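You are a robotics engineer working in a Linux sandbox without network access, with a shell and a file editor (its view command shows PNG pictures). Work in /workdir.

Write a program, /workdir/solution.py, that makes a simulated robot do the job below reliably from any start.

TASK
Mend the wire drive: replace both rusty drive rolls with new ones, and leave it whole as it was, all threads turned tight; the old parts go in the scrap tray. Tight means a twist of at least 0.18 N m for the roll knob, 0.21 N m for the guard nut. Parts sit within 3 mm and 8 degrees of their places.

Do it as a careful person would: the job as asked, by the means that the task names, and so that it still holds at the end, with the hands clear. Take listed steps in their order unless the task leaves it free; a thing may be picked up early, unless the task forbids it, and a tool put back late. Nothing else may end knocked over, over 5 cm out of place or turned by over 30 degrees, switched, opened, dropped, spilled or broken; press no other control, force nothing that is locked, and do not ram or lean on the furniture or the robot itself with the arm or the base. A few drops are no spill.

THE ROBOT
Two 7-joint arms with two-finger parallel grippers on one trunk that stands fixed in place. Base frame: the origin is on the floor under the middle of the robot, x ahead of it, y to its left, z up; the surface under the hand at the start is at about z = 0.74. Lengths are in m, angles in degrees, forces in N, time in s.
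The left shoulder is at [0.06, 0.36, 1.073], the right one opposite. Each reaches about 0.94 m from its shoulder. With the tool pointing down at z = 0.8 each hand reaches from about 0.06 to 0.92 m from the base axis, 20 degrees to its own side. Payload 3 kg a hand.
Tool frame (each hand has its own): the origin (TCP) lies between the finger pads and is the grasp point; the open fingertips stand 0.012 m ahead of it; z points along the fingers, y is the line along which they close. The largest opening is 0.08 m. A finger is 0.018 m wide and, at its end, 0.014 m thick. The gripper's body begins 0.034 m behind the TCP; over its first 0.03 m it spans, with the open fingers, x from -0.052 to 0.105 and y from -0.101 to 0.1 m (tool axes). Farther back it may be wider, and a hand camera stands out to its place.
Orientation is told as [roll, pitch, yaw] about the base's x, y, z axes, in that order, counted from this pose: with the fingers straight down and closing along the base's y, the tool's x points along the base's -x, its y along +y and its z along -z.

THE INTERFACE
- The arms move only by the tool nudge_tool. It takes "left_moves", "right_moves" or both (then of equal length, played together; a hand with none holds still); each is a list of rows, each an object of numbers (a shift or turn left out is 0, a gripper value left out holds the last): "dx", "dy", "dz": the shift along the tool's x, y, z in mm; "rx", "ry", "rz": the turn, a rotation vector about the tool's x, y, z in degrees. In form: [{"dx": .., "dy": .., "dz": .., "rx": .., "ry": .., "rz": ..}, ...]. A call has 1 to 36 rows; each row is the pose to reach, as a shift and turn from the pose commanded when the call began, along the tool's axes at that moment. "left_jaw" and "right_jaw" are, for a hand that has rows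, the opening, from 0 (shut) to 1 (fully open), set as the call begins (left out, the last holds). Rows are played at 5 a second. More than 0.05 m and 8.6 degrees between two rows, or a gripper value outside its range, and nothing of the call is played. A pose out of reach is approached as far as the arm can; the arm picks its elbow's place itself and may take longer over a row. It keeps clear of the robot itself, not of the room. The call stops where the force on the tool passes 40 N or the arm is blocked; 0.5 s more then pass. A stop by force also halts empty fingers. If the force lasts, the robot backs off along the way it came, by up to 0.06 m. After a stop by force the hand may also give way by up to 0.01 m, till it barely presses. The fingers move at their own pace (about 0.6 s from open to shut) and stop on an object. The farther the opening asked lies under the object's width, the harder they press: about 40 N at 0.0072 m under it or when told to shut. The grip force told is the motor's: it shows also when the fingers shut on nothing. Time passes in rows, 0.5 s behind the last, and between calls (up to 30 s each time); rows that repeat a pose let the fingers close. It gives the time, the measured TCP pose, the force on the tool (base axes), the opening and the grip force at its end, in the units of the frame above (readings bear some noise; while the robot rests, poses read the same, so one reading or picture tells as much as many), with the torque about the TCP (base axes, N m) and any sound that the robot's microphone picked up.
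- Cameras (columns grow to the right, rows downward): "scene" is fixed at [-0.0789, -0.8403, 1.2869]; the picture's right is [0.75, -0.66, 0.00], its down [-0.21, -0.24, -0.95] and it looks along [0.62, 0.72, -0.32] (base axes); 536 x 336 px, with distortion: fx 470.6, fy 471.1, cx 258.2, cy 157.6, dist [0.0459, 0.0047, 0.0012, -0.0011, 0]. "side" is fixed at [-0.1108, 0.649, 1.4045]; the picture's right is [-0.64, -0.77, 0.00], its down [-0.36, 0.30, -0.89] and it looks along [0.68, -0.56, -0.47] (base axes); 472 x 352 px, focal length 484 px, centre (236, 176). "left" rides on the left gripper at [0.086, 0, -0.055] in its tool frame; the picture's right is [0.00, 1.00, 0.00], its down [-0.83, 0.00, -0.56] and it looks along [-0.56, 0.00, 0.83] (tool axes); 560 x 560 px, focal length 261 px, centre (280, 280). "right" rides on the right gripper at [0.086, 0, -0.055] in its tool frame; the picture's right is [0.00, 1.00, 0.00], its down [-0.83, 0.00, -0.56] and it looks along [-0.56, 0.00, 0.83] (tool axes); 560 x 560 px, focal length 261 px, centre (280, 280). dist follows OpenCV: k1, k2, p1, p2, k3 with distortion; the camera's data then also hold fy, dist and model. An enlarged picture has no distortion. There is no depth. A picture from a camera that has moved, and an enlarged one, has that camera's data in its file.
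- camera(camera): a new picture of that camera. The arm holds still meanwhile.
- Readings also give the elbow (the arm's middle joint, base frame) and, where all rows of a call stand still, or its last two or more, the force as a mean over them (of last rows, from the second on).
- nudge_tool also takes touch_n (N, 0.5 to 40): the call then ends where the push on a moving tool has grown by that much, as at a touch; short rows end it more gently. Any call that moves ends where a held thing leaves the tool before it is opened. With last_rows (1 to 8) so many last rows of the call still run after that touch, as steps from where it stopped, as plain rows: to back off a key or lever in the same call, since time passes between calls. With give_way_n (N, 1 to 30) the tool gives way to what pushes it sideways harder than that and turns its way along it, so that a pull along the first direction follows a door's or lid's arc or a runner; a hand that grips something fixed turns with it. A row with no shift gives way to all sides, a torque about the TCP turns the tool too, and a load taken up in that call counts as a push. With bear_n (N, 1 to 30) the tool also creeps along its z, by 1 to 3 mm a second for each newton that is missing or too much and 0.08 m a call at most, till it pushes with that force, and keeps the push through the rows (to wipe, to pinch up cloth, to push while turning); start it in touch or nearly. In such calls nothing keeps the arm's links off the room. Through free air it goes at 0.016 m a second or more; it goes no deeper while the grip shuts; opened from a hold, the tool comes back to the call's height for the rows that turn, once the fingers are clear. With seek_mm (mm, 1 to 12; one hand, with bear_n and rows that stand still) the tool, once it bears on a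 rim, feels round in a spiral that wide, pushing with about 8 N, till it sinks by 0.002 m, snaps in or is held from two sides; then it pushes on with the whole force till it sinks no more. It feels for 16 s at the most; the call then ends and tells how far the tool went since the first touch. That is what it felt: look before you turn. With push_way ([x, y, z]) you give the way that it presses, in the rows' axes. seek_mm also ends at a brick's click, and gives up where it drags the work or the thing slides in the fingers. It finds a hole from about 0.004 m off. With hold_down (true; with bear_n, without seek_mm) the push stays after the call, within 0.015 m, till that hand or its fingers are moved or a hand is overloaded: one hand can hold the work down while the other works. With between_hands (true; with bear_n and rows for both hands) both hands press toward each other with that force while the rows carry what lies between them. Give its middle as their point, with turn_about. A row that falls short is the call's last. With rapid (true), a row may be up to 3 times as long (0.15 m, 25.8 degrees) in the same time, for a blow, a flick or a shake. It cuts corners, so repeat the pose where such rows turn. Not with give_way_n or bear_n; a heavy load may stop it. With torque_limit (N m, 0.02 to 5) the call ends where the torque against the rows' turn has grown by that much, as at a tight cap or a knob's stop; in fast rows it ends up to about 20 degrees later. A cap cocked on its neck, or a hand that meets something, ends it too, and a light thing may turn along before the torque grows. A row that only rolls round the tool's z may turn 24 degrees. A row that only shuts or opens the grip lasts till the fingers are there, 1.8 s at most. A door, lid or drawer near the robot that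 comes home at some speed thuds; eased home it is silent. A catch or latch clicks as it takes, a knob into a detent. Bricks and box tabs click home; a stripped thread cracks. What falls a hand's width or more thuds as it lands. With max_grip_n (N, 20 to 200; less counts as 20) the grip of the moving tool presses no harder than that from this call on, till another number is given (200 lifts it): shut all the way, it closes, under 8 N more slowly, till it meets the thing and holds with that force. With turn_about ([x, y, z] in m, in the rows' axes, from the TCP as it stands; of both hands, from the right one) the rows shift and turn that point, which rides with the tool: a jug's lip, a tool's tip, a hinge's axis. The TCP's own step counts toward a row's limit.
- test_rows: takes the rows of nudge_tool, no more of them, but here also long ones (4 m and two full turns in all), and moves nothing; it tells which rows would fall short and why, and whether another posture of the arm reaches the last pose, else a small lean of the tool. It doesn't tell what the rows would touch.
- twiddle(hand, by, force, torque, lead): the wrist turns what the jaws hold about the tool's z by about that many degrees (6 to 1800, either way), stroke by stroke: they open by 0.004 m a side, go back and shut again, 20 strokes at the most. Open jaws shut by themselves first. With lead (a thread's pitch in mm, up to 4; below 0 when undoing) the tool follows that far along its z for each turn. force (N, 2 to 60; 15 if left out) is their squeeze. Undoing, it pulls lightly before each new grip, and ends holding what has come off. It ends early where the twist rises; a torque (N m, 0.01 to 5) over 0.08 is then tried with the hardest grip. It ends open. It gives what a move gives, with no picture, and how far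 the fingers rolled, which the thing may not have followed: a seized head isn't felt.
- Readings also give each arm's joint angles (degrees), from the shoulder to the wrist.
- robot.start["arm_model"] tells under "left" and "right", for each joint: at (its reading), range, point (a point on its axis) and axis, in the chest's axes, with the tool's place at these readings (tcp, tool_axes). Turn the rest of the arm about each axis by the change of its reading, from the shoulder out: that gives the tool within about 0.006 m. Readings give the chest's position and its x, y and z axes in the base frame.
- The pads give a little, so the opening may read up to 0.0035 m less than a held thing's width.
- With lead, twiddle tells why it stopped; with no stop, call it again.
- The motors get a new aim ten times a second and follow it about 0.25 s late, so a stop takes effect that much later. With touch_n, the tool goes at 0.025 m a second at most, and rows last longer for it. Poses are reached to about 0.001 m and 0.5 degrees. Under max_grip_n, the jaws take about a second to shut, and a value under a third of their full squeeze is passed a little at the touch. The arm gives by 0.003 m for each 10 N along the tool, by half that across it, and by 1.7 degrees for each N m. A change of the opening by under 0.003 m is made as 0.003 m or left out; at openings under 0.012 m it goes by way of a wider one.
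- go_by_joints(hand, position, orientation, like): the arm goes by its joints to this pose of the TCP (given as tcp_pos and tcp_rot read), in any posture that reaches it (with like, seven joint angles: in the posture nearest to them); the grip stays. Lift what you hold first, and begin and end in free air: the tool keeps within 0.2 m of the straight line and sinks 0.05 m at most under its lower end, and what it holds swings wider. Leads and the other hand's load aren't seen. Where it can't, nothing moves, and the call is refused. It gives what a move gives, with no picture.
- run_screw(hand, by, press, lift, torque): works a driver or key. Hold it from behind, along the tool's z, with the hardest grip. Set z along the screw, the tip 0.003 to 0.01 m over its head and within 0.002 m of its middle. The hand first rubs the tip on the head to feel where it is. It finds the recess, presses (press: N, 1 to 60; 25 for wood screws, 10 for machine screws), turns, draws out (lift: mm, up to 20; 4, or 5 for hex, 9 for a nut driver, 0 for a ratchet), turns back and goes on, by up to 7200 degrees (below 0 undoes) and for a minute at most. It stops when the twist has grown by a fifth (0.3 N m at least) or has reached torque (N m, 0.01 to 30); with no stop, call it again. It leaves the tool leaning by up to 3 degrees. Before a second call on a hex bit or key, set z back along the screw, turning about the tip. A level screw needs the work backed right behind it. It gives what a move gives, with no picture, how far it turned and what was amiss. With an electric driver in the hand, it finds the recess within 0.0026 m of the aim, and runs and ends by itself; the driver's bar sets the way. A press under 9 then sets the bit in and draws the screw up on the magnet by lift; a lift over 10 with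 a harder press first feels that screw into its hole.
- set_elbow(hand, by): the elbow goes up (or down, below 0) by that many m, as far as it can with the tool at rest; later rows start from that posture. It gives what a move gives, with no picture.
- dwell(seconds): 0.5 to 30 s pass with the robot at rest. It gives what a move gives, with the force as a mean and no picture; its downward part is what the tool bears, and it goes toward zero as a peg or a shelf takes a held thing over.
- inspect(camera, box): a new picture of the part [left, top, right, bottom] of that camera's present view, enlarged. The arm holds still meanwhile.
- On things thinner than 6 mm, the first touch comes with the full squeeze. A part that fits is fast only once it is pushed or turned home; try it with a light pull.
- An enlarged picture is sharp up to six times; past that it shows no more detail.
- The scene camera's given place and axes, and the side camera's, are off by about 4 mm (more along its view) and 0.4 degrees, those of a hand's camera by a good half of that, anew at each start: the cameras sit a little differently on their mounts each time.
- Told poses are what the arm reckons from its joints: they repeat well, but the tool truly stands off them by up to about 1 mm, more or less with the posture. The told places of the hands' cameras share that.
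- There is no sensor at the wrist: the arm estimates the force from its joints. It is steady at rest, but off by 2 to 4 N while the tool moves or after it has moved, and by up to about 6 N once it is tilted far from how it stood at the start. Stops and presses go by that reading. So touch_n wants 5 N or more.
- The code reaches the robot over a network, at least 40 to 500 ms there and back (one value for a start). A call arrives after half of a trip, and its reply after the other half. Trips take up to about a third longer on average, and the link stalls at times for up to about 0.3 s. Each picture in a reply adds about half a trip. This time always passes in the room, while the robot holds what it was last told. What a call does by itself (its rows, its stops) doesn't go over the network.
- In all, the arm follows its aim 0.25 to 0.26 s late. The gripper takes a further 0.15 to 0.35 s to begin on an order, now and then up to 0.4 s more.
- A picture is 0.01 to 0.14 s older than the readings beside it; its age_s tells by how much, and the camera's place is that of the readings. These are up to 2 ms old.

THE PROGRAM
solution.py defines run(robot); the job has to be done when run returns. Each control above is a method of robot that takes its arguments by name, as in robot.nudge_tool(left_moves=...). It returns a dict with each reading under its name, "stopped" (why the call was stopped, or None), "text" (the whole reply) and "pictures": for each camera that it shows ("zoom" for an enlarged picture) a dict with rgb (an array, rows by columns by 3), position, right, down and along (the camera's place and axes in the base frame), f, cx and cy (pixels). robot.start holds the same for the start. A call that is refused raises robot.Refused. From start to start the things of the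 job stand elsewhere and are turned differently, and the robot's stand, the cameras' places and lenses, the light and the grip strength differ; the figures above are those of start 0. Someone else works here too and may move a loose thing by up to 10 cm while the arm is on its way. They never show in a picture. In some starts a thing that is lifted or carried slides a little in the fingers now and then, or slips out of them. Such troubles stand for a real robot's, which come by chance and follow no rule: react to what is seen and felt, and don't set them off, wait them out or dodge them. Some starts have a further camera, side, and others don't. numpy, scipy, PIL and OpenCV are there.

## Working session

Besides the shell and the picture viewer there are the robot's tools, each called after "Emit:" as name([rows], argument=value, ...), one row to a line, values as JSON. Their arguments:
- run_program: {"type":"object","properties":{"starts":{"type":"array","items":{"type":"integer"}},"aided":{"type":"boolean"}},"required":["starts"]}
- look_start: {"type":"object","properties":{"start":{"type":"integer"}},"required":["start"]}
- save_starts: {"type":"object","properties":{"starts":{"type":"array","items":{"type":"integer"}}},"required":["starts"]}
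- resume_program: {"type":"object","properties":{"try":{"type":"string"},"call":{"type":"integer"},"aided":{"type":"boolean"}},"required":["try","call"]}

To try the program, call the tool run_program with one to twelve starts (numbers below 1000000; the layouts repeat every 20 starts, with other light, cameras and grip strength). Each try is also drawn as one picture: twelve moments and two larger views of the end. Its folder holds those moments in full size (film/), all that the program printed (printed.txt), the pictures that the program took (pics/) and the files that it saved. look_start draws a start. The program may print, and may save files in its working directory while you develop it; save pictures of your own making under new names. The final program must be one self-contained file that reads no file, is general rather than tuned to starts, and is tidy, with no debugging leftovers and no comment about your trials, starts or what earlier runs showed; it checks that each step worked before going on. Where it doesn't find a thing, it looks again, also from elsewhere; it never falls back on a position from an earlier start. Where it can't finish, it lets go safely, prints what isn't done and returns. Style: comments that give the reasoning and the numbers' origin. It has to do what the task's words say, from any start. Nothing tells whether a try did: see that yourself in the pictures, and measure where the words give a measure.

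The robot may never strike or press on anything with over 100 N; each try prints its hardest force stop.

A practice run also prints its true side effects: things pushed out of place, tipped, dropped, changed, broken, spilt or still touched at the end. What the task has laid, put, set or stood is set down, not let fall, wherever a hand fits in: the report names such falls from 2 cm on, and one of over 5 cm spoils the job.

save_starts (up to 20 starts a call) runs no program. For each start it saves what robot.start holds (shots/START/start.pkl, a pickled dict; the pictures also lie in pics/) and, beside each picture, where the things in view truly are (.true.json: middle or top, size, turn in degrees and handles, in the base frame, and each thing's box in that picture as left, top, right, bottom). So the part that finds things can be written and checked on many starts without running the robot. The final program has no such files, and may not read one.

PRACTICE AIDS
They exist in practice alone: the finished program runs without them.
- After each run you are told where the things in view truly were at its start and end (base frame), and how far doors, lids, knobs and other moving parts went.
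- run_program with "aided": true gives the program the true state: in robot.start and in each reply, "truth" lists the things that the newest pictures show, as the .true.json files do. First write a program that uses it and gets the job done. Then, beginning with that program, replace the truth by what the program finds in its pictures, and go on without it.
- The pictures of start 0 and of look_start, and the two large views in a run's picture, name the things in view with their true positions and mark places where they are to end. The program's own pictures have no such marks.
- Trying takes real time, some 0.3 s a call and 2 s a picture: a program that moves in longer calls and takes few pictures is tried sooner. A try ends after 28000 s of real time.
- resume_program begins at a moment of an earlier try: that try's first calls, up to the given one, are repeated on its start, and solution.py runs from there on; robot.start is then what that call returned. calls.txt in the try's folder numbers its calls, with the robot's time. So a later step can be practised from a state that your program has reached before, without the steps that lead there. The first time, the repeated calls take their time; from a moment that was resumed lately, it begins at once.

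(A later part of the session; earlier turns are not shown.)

```bash
cd /workdir && ls && wc -l main.py && sed -n 1,420p main.py
```

```text
dev
main.py
pics
runs
shots
solution.py
start0
v
1603 main.py
"""Mend the wire drive: swap both rusty drive rolls for new ones.

The leaflet builds the drive as rolls, roll knobs, guard, guard nut. The program undoes
that from the top, lays the old rolls in the scrap tray and builds it up again in the
leaflet's order. The hands point straight down, so a pose is a point and a yaw; they lean
only to fetch a part that has fallen or been moved, and to turn it right side up again.
Lengths are in m and angles in degrees. The parts' sizes were measured in enlarged
pictures of the hand cameras; all places come from the pictures of the present run.
"""
from dataclasses import dataclass, field
from itertools import product
from typing import Callable

import cv2
import numpy as np
from scipy.ndimage import map_coordinates
from scipy.optimize import minimize
from scipy.spatial.transform import Rotation

# Heights: the bench is given, the rest is the drive's build.
BENCH = 0.740
TRAY_FLOOR = BENCH + 0.004
TRAY_RIM = BENCH + 0.030
DECK = BENCH + 0.050          # top of the drive's housing; the guard stands on it
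ROLL_SEAT = DECK + 0.006      # shoulder of a shaft
POST_TOP = DECK + 0.056       # tip of the guard's stud
HEADROOM = 0.018              # between a carried part and the post, the tallest thing here
TRAVEL = POST_TOP + HEADROOM + 0.036    # TCP height on the way; the guard hangs 36 mm under it
HOVER = 0.100                 # TCP over a part's top for a close look; open fingers clear all

SHAFT_OFFSET = 0.039          # each shaft from the post, along the guard
# The bare drive, from the post: along the guard, toward the front, and how high.
DRIVE_BOXES = [((-0.118, 0.118), (-0.081, 0.044), BENCH + 0.004),       # foot
               ((-0.102, 0.102), (-0.081, 0.044), DECK),                # housing
               ((0.015, 0.065), (-0.150, -0.080), DECK),                # motor
               ((-0.072, 0.072), (-0.071, -0.050), DECK + 0.007),       # idlers' arms
               ((0.088, 0.124), (-0.031, -0.014), DECK + 0.023),        # wire guides
               ((-0.124, -0.088), (-0.031, -0.014), DECK + 0.023)]
DRIVE_DRUMS = [((SHAFT_OFFSET, -0.061), 0.015, DECK + 0.024),           # idlers: middle and radius
               ((-SHAFT_OFFSET, -0.061), 0.015, DECK + 0.024),
               ((SHAFT_OFFSET, 0.0), 0.007, DECK + 0.029),              # shafts
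               ((-SHAFT_OFFSET, 0.0), 0.007, DECK + 0.029),
               ((0.0, 0.0), 0.006, POST_TOP)]                           # post
TRAY_SIZE = (0.135, 0.115)

# A hand that points down ends 0.80 m from its shoulder (arm model); stay short of that.
REACH = 0.793
EASY_REACH = 0.770            # leaves the elbow bent enough for fine work
LEANING_REACH = 0.620         # leaves a hand free to lean any way
FULL_OPENING = 0.08

THREAD_TURNS = 6.0            # of knobs and nut alike, from catching to sitting
GRIP = 40                     # N; the pads then slip before a thread takes harm
SLIDE = 0.0125                # a roll that slides farther leaves the fingers; no loose thing is so low
TRIES = 4
UPRIGHT = (0.0, 0.0)          # roll and pitch of a hand that points straight down


class Unfinished(Exception):
    """A step failed and has no way left to succeed."""


class Blocked(Unfinished):
    """A hand met something, or fell short, in a move that should have been free."""


class Dropped(Unfinished):
    """The held part has left the fingers."""


# ---------------------------------------------------------------- geometry

def unit(angle):
    return np.array([np.cos(np.radians(angle)), np.sin(np.radians(angle))])


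def turned(points, angle):
    """2D points (rows) turned about the origin."""
    c, s = unit(angle)
    return np.asarray(points, float) @ np.array([[c, s], [-s, c]])


def nearest_turn(angle, period, to=0.0):
    """The angle that equals `angle` modulo `period` and lies nearest to `to`."""
    return to + (angle - to + period / 2) % period - period / 2


def distance(a, b):
    return float(np.linalg.norm(np.subtract(a, b)))


def at(xy, z):
    return np.array([xy[0], xy[1], z], float)


def block(x, y, z, step=0.008):
    """Points on the faces of a box that is given as three pairs of bounds."""
    ticks = [np.linspace(a, b, int(abs(b - a) / step) + 2) for a, b in (x, y, z)]
    points = np.stack(np.meshgrid(*ticks), axis=-1).reshape(-1, 3)
    return points[((points == points.min(0)) | (points == points.max(0))).any(1)]


def rectangle(length, width):
    return np.array([(a * length / 2, b * width / 2) for a in (1, -1) for b in (1, -1)])


def drum(radius, *heights):
    """Points on circles round the z axis."""
    return np.array([at(radius * unit(angle), z) for angle in range(0, 360, 15) for z in heights])


def about_z(angle):
    return Rotation.from_euler("z", angle, degrees=True).as_matrix()


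X, Y, Z = np.eye(3)
FINGERS_DOWN = np.diag([-1.0, 1.0, -1.0])


def tool_axes(rpy):
    return Rotation.from_euler("xyz", rpy, degrees=True).as_matrix() @ FINGERS_DOWN


def angle_between(axes, other):
    return float(np.degrees(Rotation.from_matrix(axes.T @ other).magnitude()))


def tool_angles(axes, yaw):
    """Roll, pitch and yaw of the tool's axes, with the yaw counted on from the given one."""
    angles = Rotation.from_matrix(axes @ FINGERS_DOWN).as_euler("xyz", degrees=True)
    return np.array([angles[0], angles[1], nearest_turn(angles[2], 360, yaw)])


# ---------------------------------------------------------------- pictures

def colour_mask(rgb, hue, spread, saturation, value=30):
    """Pixels within `spread` of a hue (OpenCV's 0..180). Hue holds from light to light."""
    h, s, v = cv2.split(cv2.cvtColor(rgb, cv2.COLOR_RGB2HSV).astype(int))
    return (np.abs((h - hue + 90) % 180 - 90) <= spread) & (s >= saturation) & (v >= value)


def red(rgb):
    return colour_mask(rgb, 1, 6, 115)


def yellow(rgb):
    return colour_mask(rgb, 24, 7, 130, 60)


def blue(rgb):
    """The ring on a new roll, however dim; the bluish housing has as much green as blue."""
    r, g, b = cv2.split(rgb.astype(int))
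    return (b > 1.2 * r + 5) & (b > 1.04 * g + 3)


def rust(rgb):
    return colour_mask(rgb, 13, 6, 80, 20)


def green(rgb):
    return colour_mask(rgb, 63, 20, 40, 25)


def black(rgb):
    """Dark grey without a tint. The bench in the same picture shows the colour cast: against it
    a knob has 24 % more red and 18 % more blue, the housing 6 % and 25 %, a shadow neither."""
    bench, smooth = green(rgb), cv2.GaussianBlur(rgb.astype(np.float32), (0, 0), 1.0) + 2
    r, g, b = cv2.split(smooth / (np.median(smooth[bench], axis=0) if bench.any() else np.array([80, 100, 80])))
    # The knob's dim sides take on some of the tint of what it lies on.
    slack = np.interp(g, (0.25, 0.45), (0.22, 0.10))
    untinted = (r / g > 1.25 - slack) & (r / g < 1.25 + 2 * slack) & (np.abs(b / g - 1.18) < slack)
    return untinted & (g < 0.85) & rgb.any(2)


class Plan:
    """A picture redrawn on a level plane: rows run along x, columns along y."""

    def __init__(self, picture, middle, z, half, step):
        n = int(round(half / step))
        self.corner = np.asarray(middle, float) - n * step
        self.step, self.z, self.lens = step, z, picture["position"]
        ticks = np.arange(2 * n + 1) * step
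        x, y = np.meshgrid(self.corner[0] + ticks, self.corner[1] + ticks, indexing="ij")
        self.columns, self.rows = project(picture, np.dstack([x, y, np.full_like(x, z)]))
        # Smooth away the grain, and whatever is finer than the plan's cells.
        pixels_a_cell = step * picture["f"] / distance(picture["position"], at(middle, z))
        source = cv2.GaussianBlur(picture["rgb"], (0, 0), max(0.5, 0.5 * pixels_a_cell))
        self.rgb = cv2.remap(source, self.columns.astype(np.float32) - 0.5,
                             self.rows.astype(np.float32) - 0.5, cv2.INTER_LINEAR)

    def sample(self, layer, points):
        cells = ((np.asarray(points) - self.corner) / self.step).astype(np.float32)
        return cv2.remap(layer.astype(np.float32), cells[..., 1].copy(), cells[..., 0].copy(),
                         cv2.INTER_LINEAR, borderMode=cv2.BORDER_REPLICATE)

    def blobs(self, mask, height):
        """(middle, length, width, direction of the length) of each patch's tightest box.

        The things' tops lie in the plane and their sides reach `height` under it. A side that
        faces the camera draws its edge toward the camera's foot, which is undone here.
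        """
        mask = cv2.morphologyEx(mask.astype(np.uint8), cv2.MORPH_CLOSE, np.ones((3, 3)))
        mask = cv2.morphologyEx(mask, cv2.MORPH_OPEN, np.ones((2, 2)))
        foot, stretch = self.lens[:2], 1 + height / (self.lens[2] - self.z)
        for outline in cv2.findContours(mask, cv2.RETR_EXTERNAL, cv2.CHAIN_APPROX_SIMPLE)[0]:
            middle, size, angle = cv2.minAreaRect(outline[:, 0, ::-1].astype(np.float32))
            middle = turned(self.corner + np.array(middle) * self.step - foot, -angle)
            half = (np.array(size) + 1) * self.step / 2
            low, high = middle - half, middle + half
            low, high = np.maximum(low, low * stretch), np.minimum(high, high * stretch)
            a, b = high - low
            yield foot + turned((low + high) / 2, angle), max(a, b), min(a, b), angle if a >= b else angle + 90

    def share_around(self, mask, middle, radius):
        ring = middle + radius * unit(np.arange(0, 360, 10)).T
        return float(self.sample(mask, ring[None]).mean())


def project(picture, points):
    rays = np.asarray(points, float) - picture["position"]
    depth = np.maximum(rays @ picture["along"], 1e-3)
    return (picture["cx"] + picture["f"] * (rays @ picture["right"]) / depth,
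            picture["cy"] + picture["f"] * (rays @ picture["down"]) / depth)


def fit_circle(picture, guess, z, radius, weights, search):
    """Middle of a circle within `search` of the guess, or None.

    `weights` mix red, green and blue into a shade that rises outward across the circle.
    """
    plan = Plan(picture, guess, z, radius + search + 0.003, 0.0002)
    shade = cv2.GaussianBlur(plan.rgb.astype(np.float32) @ np.float32(weights), (0, 0), 1.0)

    # Coarse: the middle at which most gradients along the circle point outward. Their size is
    # capped at a few times the grain's, or a bright edge near by would outweigh a dim bore.
    slopes = np.array(np.gradient(shade))
    size = np.hypot(*slopes)
    slopes /= size + 3 * np.median(size) + 1e-3
    r = radius / plan.step
    i, j = np.mgrid[-int(r) - 4:int(r) + 5, -int(r) - 4:int(r) + 5]
    length = np.maximum(np.hypot(i, j), 1)
    band = np.exp(-0.5 * ((length - r) / 1.5) ** 2) / length
    score = sum(cv2.filter2D(slope, -1, (band * outward).astype(np.float32))
                for slope, outward in zip(slopes, (i, j)))
    cells = np.moveaxis(np.indices(score.shape), 0, -1) * plan.step + plan.corner
    score[np.linalg.norm(cells - guess, axis=2) > search] = -np.inf
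    middle = cells[np.unravel_index(score.argmax(), score.shape)]

    # Fine: the steepest point on each of 60 spokes, and a circle through those that agree.
    spokes = unit(np.arange(0, 360, 6)).T
    radii = radius + np.linspace(-0.0012, 0.0012, 49)
    profiles = plan.sample(shade, middle + spokes[:, None] * radii[None, :, None])
    edge = radii[np.gradient(cv2.blur(profiles, (5, 1)), axis=1).argmax(1)]
    inner, outer = profiles[:, :8].mean(1), profiles[:, -8:].mean(1)
    clear = outer - inner > 1.5 + 0.05 * np.abs(outer)
    design = np.column_stack([spokes, np.ones(len(spokes))])
    good = clear
    for tolerance in (0.0006, 0.0004, 0.0003):
        if good.mean() < 0.55:
            return None
        fit = np.linalg.lstsq(design[good], edge[good], rcond=None)[0]
        good = clear & (np.abs(design @ fit - edge) < tolerance)
    if good.mean() < 0.55 or abs(fit[2] - radius) > 0.0004 + 0.03 * radius:
        return None
    return middle + fit[:2]


def square_direction(picture, middle, z):
    """Direction (modulo 90) of the sides of a roll's 12.8 mm square hole."""
    plan = Plan(picture, middle, z, 0.012, 0.0001)
    shade = plan.rgb.astype(np.float32).sum(2)
    along = np.linspace(-0.0055, 0.0055, 23)

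    def side(depth, angle):
        line = np.column_stack([np.full_like(along, depth), along])
        return plan.sample(shade, np.array([middle + turned(line, angle + k) for k in range(0, 360, 90)]))

    angles = np.arange(0, 90, 0.5)
    contrast = np.array([(side(0.0067, a) - side(0.0061, a)).mean() for a in angles])
    # The peak is flat-topped; its middle is the mean direction of its upper part.
    weight = np.maximum(contrast - 0.7 * contrast.max(), 0)
    x, y = unit(4 * angles) @ weight
    return float(np.degrees(np.arctan2(y, x)) / 4)


def guard_direction(picture, middle, z):
    """Direction (modulo 180) of the guard's length: the main axis of its yellow patch."""
    plan = Plan(picture, middle, z, 0.1, 0.0005)
    # The opening drops the brass wire guides, which are thin, if they touch the patch.
    mask = cv2.morphologyEx(yellow(plan.rgb).astype(np.uint8), cv2.MORPH_OPEN, np.ones((5, 5)))
    outlines = cv2.findContours(mask, cv2.RETR_EXTERNAL, cv2.CHAIN_APPROX_SIMPLE)[0]
    if not outlines:
        return None
    m = cv2.moments(cv2.convexHull(max(outlines, key=cv2.contourArea)))
    if m["m00"] * plan.step ** 2 < 0.8 * GUARD.length * GUARD.width:
        return None
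    return float(np.degrees(np.arctan2(2 * m["mu11"], m["mu02"] - m["mu20"])) / 2)


# ---------------------------------------------------------------- parts

@dataclass(frozen=True, eq=False)
class Kind:
    name: str
    width: float                # across the fingers
    length: float
    height: float
    grip: float                 # TCP over the part's top; the fingertips stay 3 mm over its rest
    colour: Callable
    sides: float                # how far down its sides that colour shows
    pieces: tuple               # convex pieces, as points round the middle of its widest section
    mark: float = 0.0           # radius of the circle on its top that gives its middle
    shade: tuple = ()           # colour mix that rises outward across that circle
    pitch: float = 0.0          # of its thread: M6 and M8
    tight: float = 0.0          # N m, from the task

    @property
    def solid(self):
        return np.vstack(self.pieces)

    @property
    def crown(self):
        """Its top over that middle."""
        return self.solid[:, 2].max()


BRIGHTNESS, REDNESS, UNBLUE = (1 / 3, 1 / 3, 1 / 3), (1, 0, 0), (1, 0, -1)
# Nut and knob are a head on a narrower hub, the guard is a shallow lid on two end walls,
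# and a roll is the same on both faces.
NUT_PIECES = drum(0.016, -0.0065, 0.0065), drum(0.0085, -0.0135, 0.0)
KNOB_PIECES = drum(0.013, -0.006, 0.006), drum(0.0095, -0.010, 0.0)
GUARD_PIECES = tuple(block(x, (-0.0275, 0.0275), (low, 0.022)) for x, low in
                     (((-0.078, 0.078), 0.004), ((-0.078, -0.072), -0.022), ((0.072, 0.078), -0.022)))
ROLL_PIECES = (drum(0.020, -0.007, 0.007),)
NUT = Kind("guard nut", 0.032, 0.032, 0.020, -0.003, red, 0.006, NUT_PIECES, 0.0043, BRIGHTNESS, 0.00125, 0.21)
KNOB = Kind("roll knob", 0.026, 0.026, 0.016, 0.0, black, 0.012, KNOB_PIECES, 0.0033, BRIGHTNESS, 0.001, 0.18)
GUARD = Kind("guard", 0.055, 0.156, 0.044, -0.008, yellow, 0.044, GUARD_PIECES, 0.0047, REDNESS)
NEW_ROLL = Kind("new roll", 0.040, 0.040, 0.014, 0.001, blue, 0.0, ROLL_PIECES, 0.018, UNBLUE)
OLD_ROLL = Kind("rusty roll", 0.040, 0.040, 0.014, 0.001, rust, 0.014, ROLL_PIECES)


@dataclass(eq=False)
class Part:
    kind: Kind
    xy: np.ndarray
    foot: float = BENCH
    direction: float = 0.0      # of the guard's length, or of a roll's square hole
    loose: bool = True          # is neither on the drive nor scrapped
    lost: bool = False          # has to be looked at before it is taken: xy is only a hint
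    fresh_grips: int = 0
    failed_grips: list = field(default_factory=list)

    @property
    def top(self):
        return self.foot + self.kind.height

    @property
    def pose(self):
        return at(self.xy, self.top - self.kind.crown), about_z(self.direction)


@dataclass
class Grip:
    """How a part sits in the hand."""
    width: float                # between the pads
    points: np.ndarray          # the part's solid in the tool's axes
    lean: tuple = UPRIGHT       # of the hand when it sets the part down

    @classmethod
    def from_above(cls, kind):
        return cls(kind.width, (kind.solid - (kind.crown + kind.grip) * Z) @ FINGERS_DOWN)


def spot_parts(picture, kind, middle, half, foot=BENCH, ground=green):
    """Rough middles of the things of a kind that lie on `ground` at height `foot`."""
    plan = Plan(picture, middle, foot + kind.height, half, 0.001)
    around = ground(plan.rgb) if ground else None
    return [xy for xy, length, width, _ in plan.blobs(kind.colour(plan.rgb), kind.sides)
            if 0.75 * kind.length < length < kind.length + 0.012 and 0.7 * kind.width < width < kind.width + 0.007
            and (around is None or plan.share_around(around, xy, length / 2 + 0.012) > 0.3)]


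def spot_trays(picture, middle, half):
    """(middle, direction of the length) of each red patch that has the tray's size."""
    plan = Plan(picture, middle, TRAY_RIM, half, 0.001)
    return [(xy, direction) for xy, length, width, direction in plan.blobs(red(plan.rgb), TRAY_RIM - BENCH)
            if abs(length - TRAY_SIZE[0]) < 0.015 and abs(width - TRAY_SIZE[1]) < 0.015]


# ---------------------------------------------------------------- fallen parts

def outline(picture, pieces, middle, axes):
    """The pixels that convex pieces cover in a picture."""
    canvas = np.zeros(picture["rgb"].shape[:2], np.uint8)
    for piece in pieces:
        pixels = 16 * (np.column_stack(project(picture, middle + piece @ axes.T)) - 0.5)
        cv2.fillConvexPoly(canvas, cv2.convexHull(np.clip(pixels, -3e4, 3e4).astype(np.int32)), 1, shift=4)
    return canvas


def coloured_outline(picture, kind, middle, axes):
    """Bare steel mirrors the bench, so of a new roll only the near face's blue ring counts."""
    if kind is not NEW_ROLL:
        return outline(picture, kind.pieces, middle, axes)
    face = kind.pieces[0][::2] * (0.9, 0.9, -np.sign((picture["position"] - middle) @ axes[:, 2]))
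    return outline(picture, [face], middle, axes)


def fit_pose(pictures, kind, xy, half, twins):
    """The middle and axes at which a part's outline best covers its colour, or None."""
    views, solid = [], kind.solid
    for picture in pictures:    # at half size, which is still finer than 1 mm a pixel
        rgb = cv2.resize(picture["rgb"], None, fx=0.5, fy=0.5, interpolation=cv2.INTER_AREA)
        view = {**picture, "rgb": rgb, "shade": cv2.GaussianBlur(rgb.mean(2), (0, 0), 1.0) + 2,
                **{key: picture[key] / 2 for key in ("f", "cx", "cy")}}
        # The guard may hide a small part, so its pixels speak neither for nor against one.
        view["open"] = 1 - cv2.dilate(np.uint8(yellow(rgb) & (kind is not GUARD)), np.ones((3, 3)))
        mask = cv2.morphologyEx(kind.colour(rgb).astype(np.uint8), cv2.MORPH_CLOSE, np.ones((3, 3)))
        for twin in twins:
            mask[outline(view, [1.15 * solid], *twin.pose) > 0] = 0
```

```bash
cd /workdir && sed -n 420,860p main.py
```

```text
            mask[outline(view, [1.15 * solid], *twin.pose) > 0] = 0
        cv2.drawContours(mask, cv2.findContours(mask, cv2.RETR_EXTERNAL, cv2.CHAIN_APPROX_SIMPLE)[0], -1, 1, -1)
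        views.append((view, mask))

    # Roughly: the point whose lines of sight all meet a patch of the part's size.
    ticks = np.linspace(-half, half, 51)
    grid = np.stack(np.meshgrid(xy[0] + ticks, xy[1] + ticks, np.arange(BENCH + 0.006, TRAVEL - 0.03, 0.003)), -1)
    votes = 0
    for view, mask in views:
        size = kind.width * view["f"] / distance(view["position"], at(xy, BENCH))
        near, wide = (cv2.GaussianBlur(mask.astype(np.float32), (0, 0), size * k) for k in (0.3, 1.0))
        votes = votes + map_coordinates(near - wide, project(view, grid)[::-1], order=1)
    start = grid.reshape(-1, 3)[votes.argmax()]

    rings = np.array([drum(k * kind.mark, 0.0) for k in (0.6, 1.5)])

    def bore(view, middle, axes):
        """How much darker than the near face its bore is. The outline of a squat nut or knob
        is much the same however it lies; the bore tells more."""
        if not kind.pitch:
            return 0.0
        face = kind.crown - kind.height * ((view["position"] - middle) @ axes[:, 2] < 0)
        columns, rows = project(view, middle + (rings + face * Z) @ axes.T)
        inner, outer = map_coordinates(view["shade"], (rows - 0.5, columns - 0.5), order=1, mode="nearest").mean(1)
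        return max(1 - inner / outer, 0.0)

    def cost(middle, axes):
        """Covered pixels of other colours less those of its own; a hidden view counts little."""
        total = 0.0
        for view, mask in views:
            cover = coloured_outline(view, kind, middle, axes) & view["open"]
            miss = cv2.countNonZero(cover) - cv2.countNonZero(cover & mask) * (2 + 0.5 * bore(view, middle, axes))
            total += min(miss, 0.1 * miss)
        return total

    def refine(middle, axes):
        def pose(step):     # a unit is 4 mm or 14 degrees; no part sinks into the bench
            place, turn = middle + 0.004 * step[:3], Rotation.from_rotvec(0.25 * step[3:]).as_matrix() @ axes
            return at(place, max(place[2], BENCH - (solid @ turn[2]).min())), turn
        simplex = np.vstack([np.zeros(6), np.eye(6)])
        best = minimize(lambda step: cost(*pose(step)), simplex[0], method="Nelder-Mead",
                        options={"initial_simplex": simplex, "xatol": 0.03, "fatol": 2, "maxfev": 400})
        return best.fun, pose(best.x)

    # Refine the best of many attitudes. Then try the winner's look-alikes: those a quarter
    # turn apart, and the part flat on either face.
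    attitudes = sorted(Rotation.random(400, 0).as_matrix(), key=lambda axes: cost(start, axes))
    middle, axes = min((refine(start, axes) for axes in attitudes[:5]), key=lambda fit: fit[0])[1]
    quarters = Rotation.from_rotvec(np.outer(np.arange(4) * np.pi / 2, X)).as_matrix()
    level = about_z(np.degrees(np.arctan2(axes[1, 0], axes[0, 0])))
    alikes = [*(axes @ quarters), *(level @ quarters[::2])]
    middle, axes = min((refine(middle, alike) for alike in alikes), key=lambda fit: fit[0])[1]

    # It is the part if, in two views at least, outline and colour agree as to their area.
    matches = []
    for view, mask in views:
        cover = coloured_outline(view, kind, middle, axes)
        close = mask & cv2.dilate(cover, np.ones((15, 15)))
        overlap = (cover & mask).sum() / max((cover & view["open"] | close).sum(), 0.7 * cover.sum(), 1)
        matches.append(overlap + 0.1 * bore(view, middle, axes))
    if sorted(matches)[-2] < 0.72:
        return None
    return middle, axes @ quarters[2] if kind in (NEW_ROLL, OLD_ROLL) and axes[2, 2] < 0 else axes


def hand_points(width, opening):
    """The gripper in its own axes, with all the room that the fingers sweep as they shut."""
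    pieces = [block((-0.022, 0.022), (-0.102, 0.102), (-0.070, -0.034)),          # body
              block((-0.053, 0.110), (-0.020, 0.020), (-0.080, -0.046)),          # camera, and the box opposite
              block((-0.055, 0.055), (-0.055, 0.055), (-0.260, -0.080), 0.02)]    # wrist
    for side in (1, -1):        # a fingertip, and where the finger flares out
        pieces += [block((-0.009, 0.009), (side * width / 2, side * (opening / 2 + 0.016)), (-0.016, 0.012), 0.005),
                   block((-0.011, 0.011), (side * width / 2, side * (opening / 2 + 0.027)), (-0.034, -0.016))]
    return np.vstack(pieces)


OPEN_HAND = hand_points(FULL_OPENING, FULL_OPENING)


def ways_to_grip(kind):
    """(width, TCP, tool's axes, drawback) of every grip, in the part's own axes.

    A round part is taken across any diameter. The guard is taken across an end wall, either
    way, by a hand that leans outward from it, or from above by its lid. A grip is the worse
    the shallower it is and the farther from the middle; the pads, 18 mm wide, allow 5 mm.
    """
    def sweep(width, point, closing, toward, angles, drawback=0.0):
        for cos, sin in unit(angles).T:
            wrist = cos * np.cross(toward, closing) + sin * toward
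            axes = np.column_stack([np.cross(wrist, closing), closing, -wrist])
            for back, aside in product((0.002, 0.006, 0.009, 0.012), (0,) if kind is GUARD else (0, 0.005, -0.005)):
                yield width, point + back * wrist + aside * axes[:, 0], axes, drawback + back + 4 * abs(aside)

    if kind is not GUARD:
        for angle in range(0, 360, 15):
            yield from sweep(kind.width, np.zeros(3), at(unit(angle), 0), Z, np.arange(0, 360, 5))
        return
    for sign in (1, -1):
        for x in np.linspace(-0.054, 0.054, 7):
            yield from sweep(kind.width, x * X + 0.010 * Z, sign * Y, Z, np.arange(60, 121, 15), 0.15 * abs(x))
        for end in (X, -X):
            for width, closing in ((kind.width, Y), (kind.height, Z)):
                yield from sweep(width, 0.072 * end, sign * closing, end, np.arange(0, 181, 5), 0.008)


def best_rest(kind, points, tool):
    """(merit, pitch) of the best way to set down a part that is held as `points`.

    The hand can turn it about the closing line only, and near the bench through some 80
    degrees. So a part that is upside down goes on its rim, the guard on its end, and gets
    upright with the next grip. A round part tips over by itself for the last 10 or 20 degrees.
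    """
    hand = block((-0.009, 0.009), (0, 0), (0, 0.012), 1), block((-0.053, 0.110), (0, 0), (-0.046, -0.046), 1)
    hand = np.vstack(hand)
    halfway = X if kind is GUARD else np.cross(tool[:, 1], Z)
    rests = [(3, Z), (2, halfway), (2, -halfway), (3 if kind in (NEW_ROLL, OLD_ROLL) else 1, -Z), (1, Y), (1, -Y)]
    best = (-np.inf, 0.0)
    for worth, up in rests[:6 if kind is GUARD else 4]:
        x, y, z = up @ tool
        level = np.degrees(np.arctan2(x, -z))
        for slack in (0,) if kind is GUARD else (0, 10) if worth == 2 else (0, 10, 20):
            pitch = float(round(np.sign(level) * max(abs(level) - slack, 0)))
            cos, sin = unit(pitch)
            lowest_hand, lowest_part = ((p[:, 0] * sin - p[:, 2] * cos).min() for p in (hand, points))
            if abs(y) < 0.01 and abs(pitch) < 66 and lowest_hand > lowest_part + 0.0015:
                best = max(best, (100 * worth - 0.3 * slack - 0.05 * abs(pitch), pitch))
    return best


# ---------------------------------------------------------------- one arm

class Arm:
    def __init__(self, robot, side):
        self.robot, self.side = robot, side
        self.sign = 1 if side == "left" else -1
        self.reply = robot.start
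        self.yaw, self.lean = self.reply[side + "_tcp_rot"][2], UPRIGHT
        # Rows count from the commanded pose, which is not told; aim and axes keep track of it.
        self.aim, self.axes = self.position, self.measured_axes
        # The last joint's range, less what the shoulder's swing takes of it over the bench.
        self.yaws = sorted((-195 * self.sign, 65 * self.sign))
        self.camera_shift = None
        self.held, self.grip = None, None
        self.shoulder = np.array([0.06, 0.36 * self.sign, 1.073])

    def read(self, name):
        return self.reply[f"{self.side}_{name}"]

    @property
    def position(self):
        return np.array(self.read("tcp_pos"), float)

    @property
    def measured_axes(self):
        return tool_axes(self.read("tcp_rot"))

    @property
    def measured_yaw(self):
        return nearest_turn(self.read("tcp_rot")[2], 360, self.yaw)

    def stretch(self, xy):
        return np.linalg.norm(xy - self.shoulder[:2], axis=-1)

    def within_reach(self, xy, reach):
        """The point nearest to xy that is at most `reach` from the shoulder."""
        return self.shoulder[:2] + (xy - self.shoulder[:2]) * min(1, reach / self.stretch(xy))

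    def reaches(self, point, axes):
        """By the arm model the wrist lies 207 mm behind the TCP and 88 mm off the tool's axis,
        and gets 719 mm from the shoulder; 15 mm of that are kept in hand."""
        x, y, z = ((point - 0.207 * axes[:, 2] - self.shoulder) @ axes).T
        return np.hypot(np.hypot(x, y) - 0.088, z) < 0.704

    def hang(self, lean):
        """How far the hand and what it holds reach under the TCP at this lean."""
        points = np.vstack([OPEN_HAND] + ([self.grip.points] if self.held else []))
        return -(points @ tool_axes((*lean, 0))[2]).min()

    def trim(self, share=1.0):
        """Take a share of the gap between measured and commanded pose as a standing error."""
        self.aim = self.aim + share * (self.position - self.aim)
        gap = Rotation.from_matrix(self.axes.T @ self.measured_axes).as_rotvec()
        self.axes = self.axes @ Rotation.from_rotvec(share * gap).as_matrix()

    def play(self, poses, opening=None, **options):
        """Run through (point, angles) poses in one call; gives why it stopped, or None."""
        rows = []
        for point, angles in poses:
            shift = 1000 * self.axes.T @ (point - self.aim)
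            turn = Rotation.from_matrix(self.axes.T @ tool_axes(angles)).as_rotvec(degrees=True)
            rows.append(dict(zip(("dx", "dy", "dz", "rx", "ry", "rz"), map(float, (*shift, *turn)))))
        options[self.side + "_moves"] = rows
        if opening is not None:
            options[self.side + "_jaw"] = float(np.clip(opening / FULL_OPENING, 0, 1))
        start = self.aim
        self.reply = self.robot.nudge_tool(**options)
        self.aim, angles = poses[-1]
        self.axes, self.yaw = tool_axes(angles), angles[2]
        stopped = self.reply["stopped"]
        if stopped and "row's line" in stopped and distance(start, self.aim) > 0:
            way = (self.aim - start) / distance(start, self.aim)
            self.aim = start + way * (way @ (self.position - start))
        elif stopped or "bear_n" in options or distance(self.position, self.aim) > 0.012:
            self.trim()
            self.yaw = self.measured_yaw
        if self.held and opening is None and not self.grips(self.grip.width):
            raise Dropped(f"the {self.held.kind.name} slipped out of the {self.side} hand")
        return stopped

    def stay(self, count):
        return [(self.aim, (*self.lean, self.yaw))] * count

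    def line(self, point, yaw=None, step=0.04, turn_step=8.0):
        """Poses from the commanded one to the goal, inside a row's limits of 0.05 m and 8.6."""
        start = tool_angles(self.axes, self.yaw)
        turn = (*self.lean, self.yaw if yaw is None else yaw) - start
        count = int(np.ceil(max(distance(point, self.aim) / step, np.abs(turn).sum() / turn_step, 1)))
        return [(self.aim + (point - self.aim) * k / count, start + turn * k / count) for k in range(1, count + 1)]

    def move(self, point, yaw=None, opening=None, step=0.04, lean=None):
        """A straight move through free air; it must arrive."""
        yaw = self.yaw if yaw is None else yaw
        self.lean = self.lean if lean is None else tuple(lean)
        goal = tool_axes((*self.lean, yaw))
        for _ in range(TRIES):
            poses = self.line(point, yaw, step)
            poses.append(poses[-1])     # lets the arm come to rest
            # 20 rows keep a call's turn under 180 degrees, where it would be ambiguous.
            stopped = any(self.play(poses[first:first + 20], opening) for first in range(0, len(poses), 20))
            if distance(self.position, point) < 0.003 and angle_between(self.measured_axes, goal) < 2:
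                self.trim(0.5)
                return
            self.trim()
            self.yaw = self.measured_yaw
            if stopped or np.linalg.norm(self.read("wrist_force")) > 12:    # twice the reading's error
                break
        if angle_between(self.axes, tool_axes((*self.lean, self.yaw))) > 2:
            self.lean = tuple(self.read("tcp_rot")[:2])
        raise Blocked(f"the {self.side} hand can't get to {np.round(point, 3)}")

    def travel(self, xy, z, yaw=None, opening=None, lean=UPRIGHT, over=POST_TOP):
        """Up, across and down, over everything on the bench."""
        if distance(xy, self.aim[:2]) > 0.015 or yaw not in (None, self.yaw) or lean != self.lean:
            height = max(TRAVEL, over + HEADROOM + max(self.hang(lean), self.hang(self.lean)))
            if self.aim[2] < height - 0.001:
                self.move(at(self.aim, height))
            self.move(at(xy, max(z, height)), yaw, opening, lean=lean)
            if z >= height:
                return
        self.move(at(xy, z), yaw, opening)

    def rise(self, over):
        """Straight up till the hand clears that height, and upright there."""
        self.move(at(self.aim, max(self.aim[2], over + HEADROOM + self.hang(self.lean))), step=0.02)
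        if self.lean != UPRIGHT and not self.held:
            self.move(self.aim, lean=UPRIGHT)

    def settle(self, point):
        """Joint friction leaves the hand up to 1 mm off; the bores allow little more."""
        for _ in range(3):
            if distance(self.position[:2], point[:2]) < 0.0004:
                return
            self.trim(0.8)
            self.play(self.line(point))

    def feel(self, goal, force=8):
        """Straight to the goal or to a touch; tells whether it touched. Under 5 N is noise.

        A stop comes 0.25 s late, so the last 16 mm, where the touch is due, go in 2 mm rows.
        """
        length = max(distance(goal, self.aim), 1e-6)
        rough = max(length - 0.016, 0)
        steps = [*np.linspace(0, rough, min(int(np.ceil(rough / 0.004)), 26) + 1)[1:],
                 *np.linspace(rough, length, int((length - rough) / 0.002) + 2)[1:]]
        poses = [(self.aim + (goal - self.aim) * step / length, (*self.lean, self.yaw)) for step in steps]
        return bool(self.play(poses, touch_n=force))

    def lower(self, z, force=8):
        return self.feel(at(self.aim, z), force)

    def shut(self):
        self.play(self.stay(2), 0.0, max_grip_n=GRIP)

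    def open(self, opening):
        self.held = None
        self.play(self.stay(2), opening)

    def grips(self, width):
        """The pads give, so the opening may read 3.5 mm under the part's width."""
        return -0.004 < self.read("opening") - width < 0.003

    def take(self, part, grip=None):
        self.held, self.grip = part, grip or Grip.from_above(part.kind)
        part.loose, part.lost = True, grip is not None

    def lens(self, position, axes):
        """Place and axes of the hand's camera with the tool at this pose."""
        start = self.robot.start
        first = start["pictures"][self.side]
        turn = axes @ tool_axes(start[self.side + "_tcp_rot"]).T
        lens = {axis: turn @ first[axis] for axis in ("right", "down", "along")}
        lens["position"] = position + turn @ np.subtract(first["position"], start[self.side + "_tcp_pos"])
        return lens

    def look(self, point=None, half=None):
        """The whole picture, or the part that shows `half` to each side of a point."""
        if point is None:
            picture = dict(self.robot.camera(camera=self.side)["pictures"][self.side])
        else:
            view = {**self.robot.start["pictures"][self.side], **self.lens(self.position, self.measured_axes)}
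            size = view["rgb"].shape[0]
            # Enlarging more than six times shows nothing new.
            reach = int(np.clip(1.2 * half * view["f"] / distance(view["position"], point), size / 12, size / 2))
            u, v = (int(middle) for middle in np.clip(project(view, point), reach, size - reach))
            box = [u - reach, v - reach, u + reach, v + reach]
            picture = dict(self.robot.inspect(camera=self.side, box=box)["pictures"]["zoom"])
        if self.camera_shift is not None:
            shift = self.camera_shift
            picture["position"] = picture["position"] + at(turned(shift[:2], self.measured_yaw), shift[2])
        return picture

    def look_at_held(self):
        """A picture of the held part, placed as if the TCP stood at the origin with yaw 0."""
        picture = {**self.look(self.position, 0.028), **self.lens(np.zeros(3), tool_axes((0, 0, 0)))}
        picture["position"] = picture["position"] + self.camera_shift
        return picture


# ---------------------------------------------------------------- room on the bench

class Ground:
    """How high things stand on the bench, in cells of 2 mm around the robot's front."""

    MIDDLE, HALF, STEP = (0.6, 0.0), 0.7, 0.002

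    def __init__(self, pictures, known):
        """`known` lists (middle, direction, points) of things that are drawn in when needed."""
        plans = [Plan(picture, self.MIDDLE, BENCH, self.HALF, self.STEP) for picture in pictures]
        self.corner = plans[0].corner
        bare = np.zeros(plans[0].rgb.shape[:2], np.uint8)
        for plan in plans:      # the wall behind is green too, but half as deep a green
            depth = cv2.cvtColor(cv2.blur(plan.rgb, (3, 3)), cv2.COLOR_RGB2HSV)[..., 1]
            bare |= green(plan.rgb) & (depth > 0.8 * np.median(depth[green(plan.rgb)]))
        bare = cv2.medianBlur(bare, 3)
        for thing in known:
            self.paint(bare, *thing, 1)
        solid = cv2.morphologyEx(bare, cv2.MORPH_OPEN, np.ones((21, 21)))
        largest = max(cv2.findContours(solid, cv2.RETR_EXTERNAL, cv2.CHAIN_APPROX_SIMPLE)[0], key=cv2.contourArea)
        self.edge = cv2.boxPoints(cv2.minAreaRect(largest))
        bench = cv2.fillConvexPoly(np.zeros_like(bare), self.edge.astype(np.int32), 1)

        # Beyond the bench's edges a hand has room but a part has no rest, as on a low step.
        self.tops = np.where(bench, BENCH, BENCH + 0.003).astype(np.float32)
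        # Patches under 10 mm are scratches. A tall thing hides much bench, so a patch counts
        # as tall only from 25 mm inside its edge.
        things = cv2.morphologyEx(bench & (1 - bare), cv2.MORPH_OPEN, np.ones((5, 5)))
        self.tops[things > 0] = BENCH + 0.040
        self.tops[cv2.erode(cv2.dilate(things, np.ones((7, 7))), np.ones((31, 31))) > 0] = TRAVEL

    def on_bench(self, xy):
        return cv2.pointPolygonTest(self.edge, tuple((xy - self.corner)[::-1] / self.STEP), False) > 0

    def paint(self, tops, middle, direction, points, top):
        """Draw in the outline of points that are given from a middle and a direction."""
        cells = (middle + turned(np.asarray(points)[:, :2], direction) - self.corner) / self.STEP
        cv2.fillConvexPoly(tops, cv2.convexHull(np.round(cells)[:, ::-1].astype(np.int32)), top)

    def clearance(self, tops):
        """A function that tells how far a set of points stays, sideways, from all that is as high."""
        levels = np.unique(tops)
        layers = [(tops < level).astype(np.uint8) for level in (*levels, np.inf)]
        gaps = np.array([cv2.distanceTransform(free, cv2.DIST_L2, 5) - cv2.distanceTransform(1 - free, cv2.DIST_L2, 5)
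                         for free in layers])

        def room(points):
            cells = np.clip(np.round((points[..., :2] - self.corner) / self.STEP).astype(int), 0, len(tops) - 1)
            layer = np.searchsorted(levels, points[..., 2] - 0.0005)
            return self.STEP * np.clip(gaps[layer, cells[..., 0], cells[..., 1]].min(-1), -100, 100)
        return room


# ---------------------------------------------------------------- the job

@dataclass(eq=False)
class Stud:
    """The post or a shaft, with the arm that works there and the nut or knob that is on it."""
    name: str
    xy: np.ndarray
    seat: float                 # foot of the nut or knob when it is tight
    arm: Arm
    fastener: Part


class Job:
    def __init__(self, robot):
        self.robot = robot
        self.arms = [Arm(robot, "left"), Arm(robot, "right")]
        self.active = None
        self.parts, self.new_rolls, self.old_rolls, self.shafts = [], [], [], []
        self.post = self.guard = self.ground = self.tray = self.tray_direction = None
        self.along = 90.0           # direction of the drive's length; a guess till it is measured
        self.gripped_turn = 0.0     # the held part's direction, from the hand's yaw

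    # ------------------------------------------------------------ finding things

    def survey(self):
        """Find the drive, the tray and the new rolls from above; look from more places if need be."""
        pictures, nuts, trays, rolls = [], [], [], []
        for x, y in ((0.54, 0.18), (0.44, 0.32), (0.66, 0.30)):
            for arm in sorted(self.arms, key=lambda arm: -arm.sign * arm.aim[1]):
                arm.move(np.array([x, y * arm.sign, BENCH + 0.36]), 0.0, FULL_OPENING)
            for arm in self.arms:
                picture = arm.look()
                pictures.append(picture)
                area = picture["position"][:2] + (0.2, 0), 0.45
                nuts += spot_parts(picture, NUT, *area, DECK + GUARD.height, yellow)
                trays += [(distance(xy, area[0]), xy, direction) for xy, direction in spot_trays(picture, *area)]
                for xy in spot_parts(picture, NEW_ROLL, *area):
                    if all(distance(xy, other) > 0.025 for other in rolls):
                        rolls.append(xy)
            if nuts and trays and len(rolls) >= 2:
                break
        else:
            raise Unfinished("the drive, the scrap tray and two new rolls were not all seen")

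        self.tray, self.tray_direction = min(trays, key=lambda tray: tray[0])[1:]
        post = min(nuts, key=lambda xy: xy[0])      # a leaflet's drawing would lie behind the drive
        self.new_rolls = [Part(NEW_ROLL, xy) for xy in sorted(rolls, key=lambda xy: distance(xy, post))[:2]]
        self.parts += self.new_rolls
        self.plan_work(post)
        # The known things' outlines are widened by the strip of bench that they hide.
        self.ground = Ground(pictures, [(self.post.xy, self.along, block((-0.16, 0.16), (-0.16, 0.065), (0, 0))),
                                        (self.tray, self.tray_direction, rectangle(*np.add(TRAY_SIZE, 0.06))),
                                        *((roll.xy, 0, rectangle(0.07, 0.07)) for roll in self.new_rolls)])

    def plan_work(self, post):
        """Measure the drive from close by and share the work between the arms."""
        arm = self.nearest_arm(post)
        nut = Part(NUT, post, DECK + GUARD.height, loose=False)
        for _ in range(2):      # the second look is along the guard, where no side of it shows
            yaw = self.cross_yaw(arm)
```

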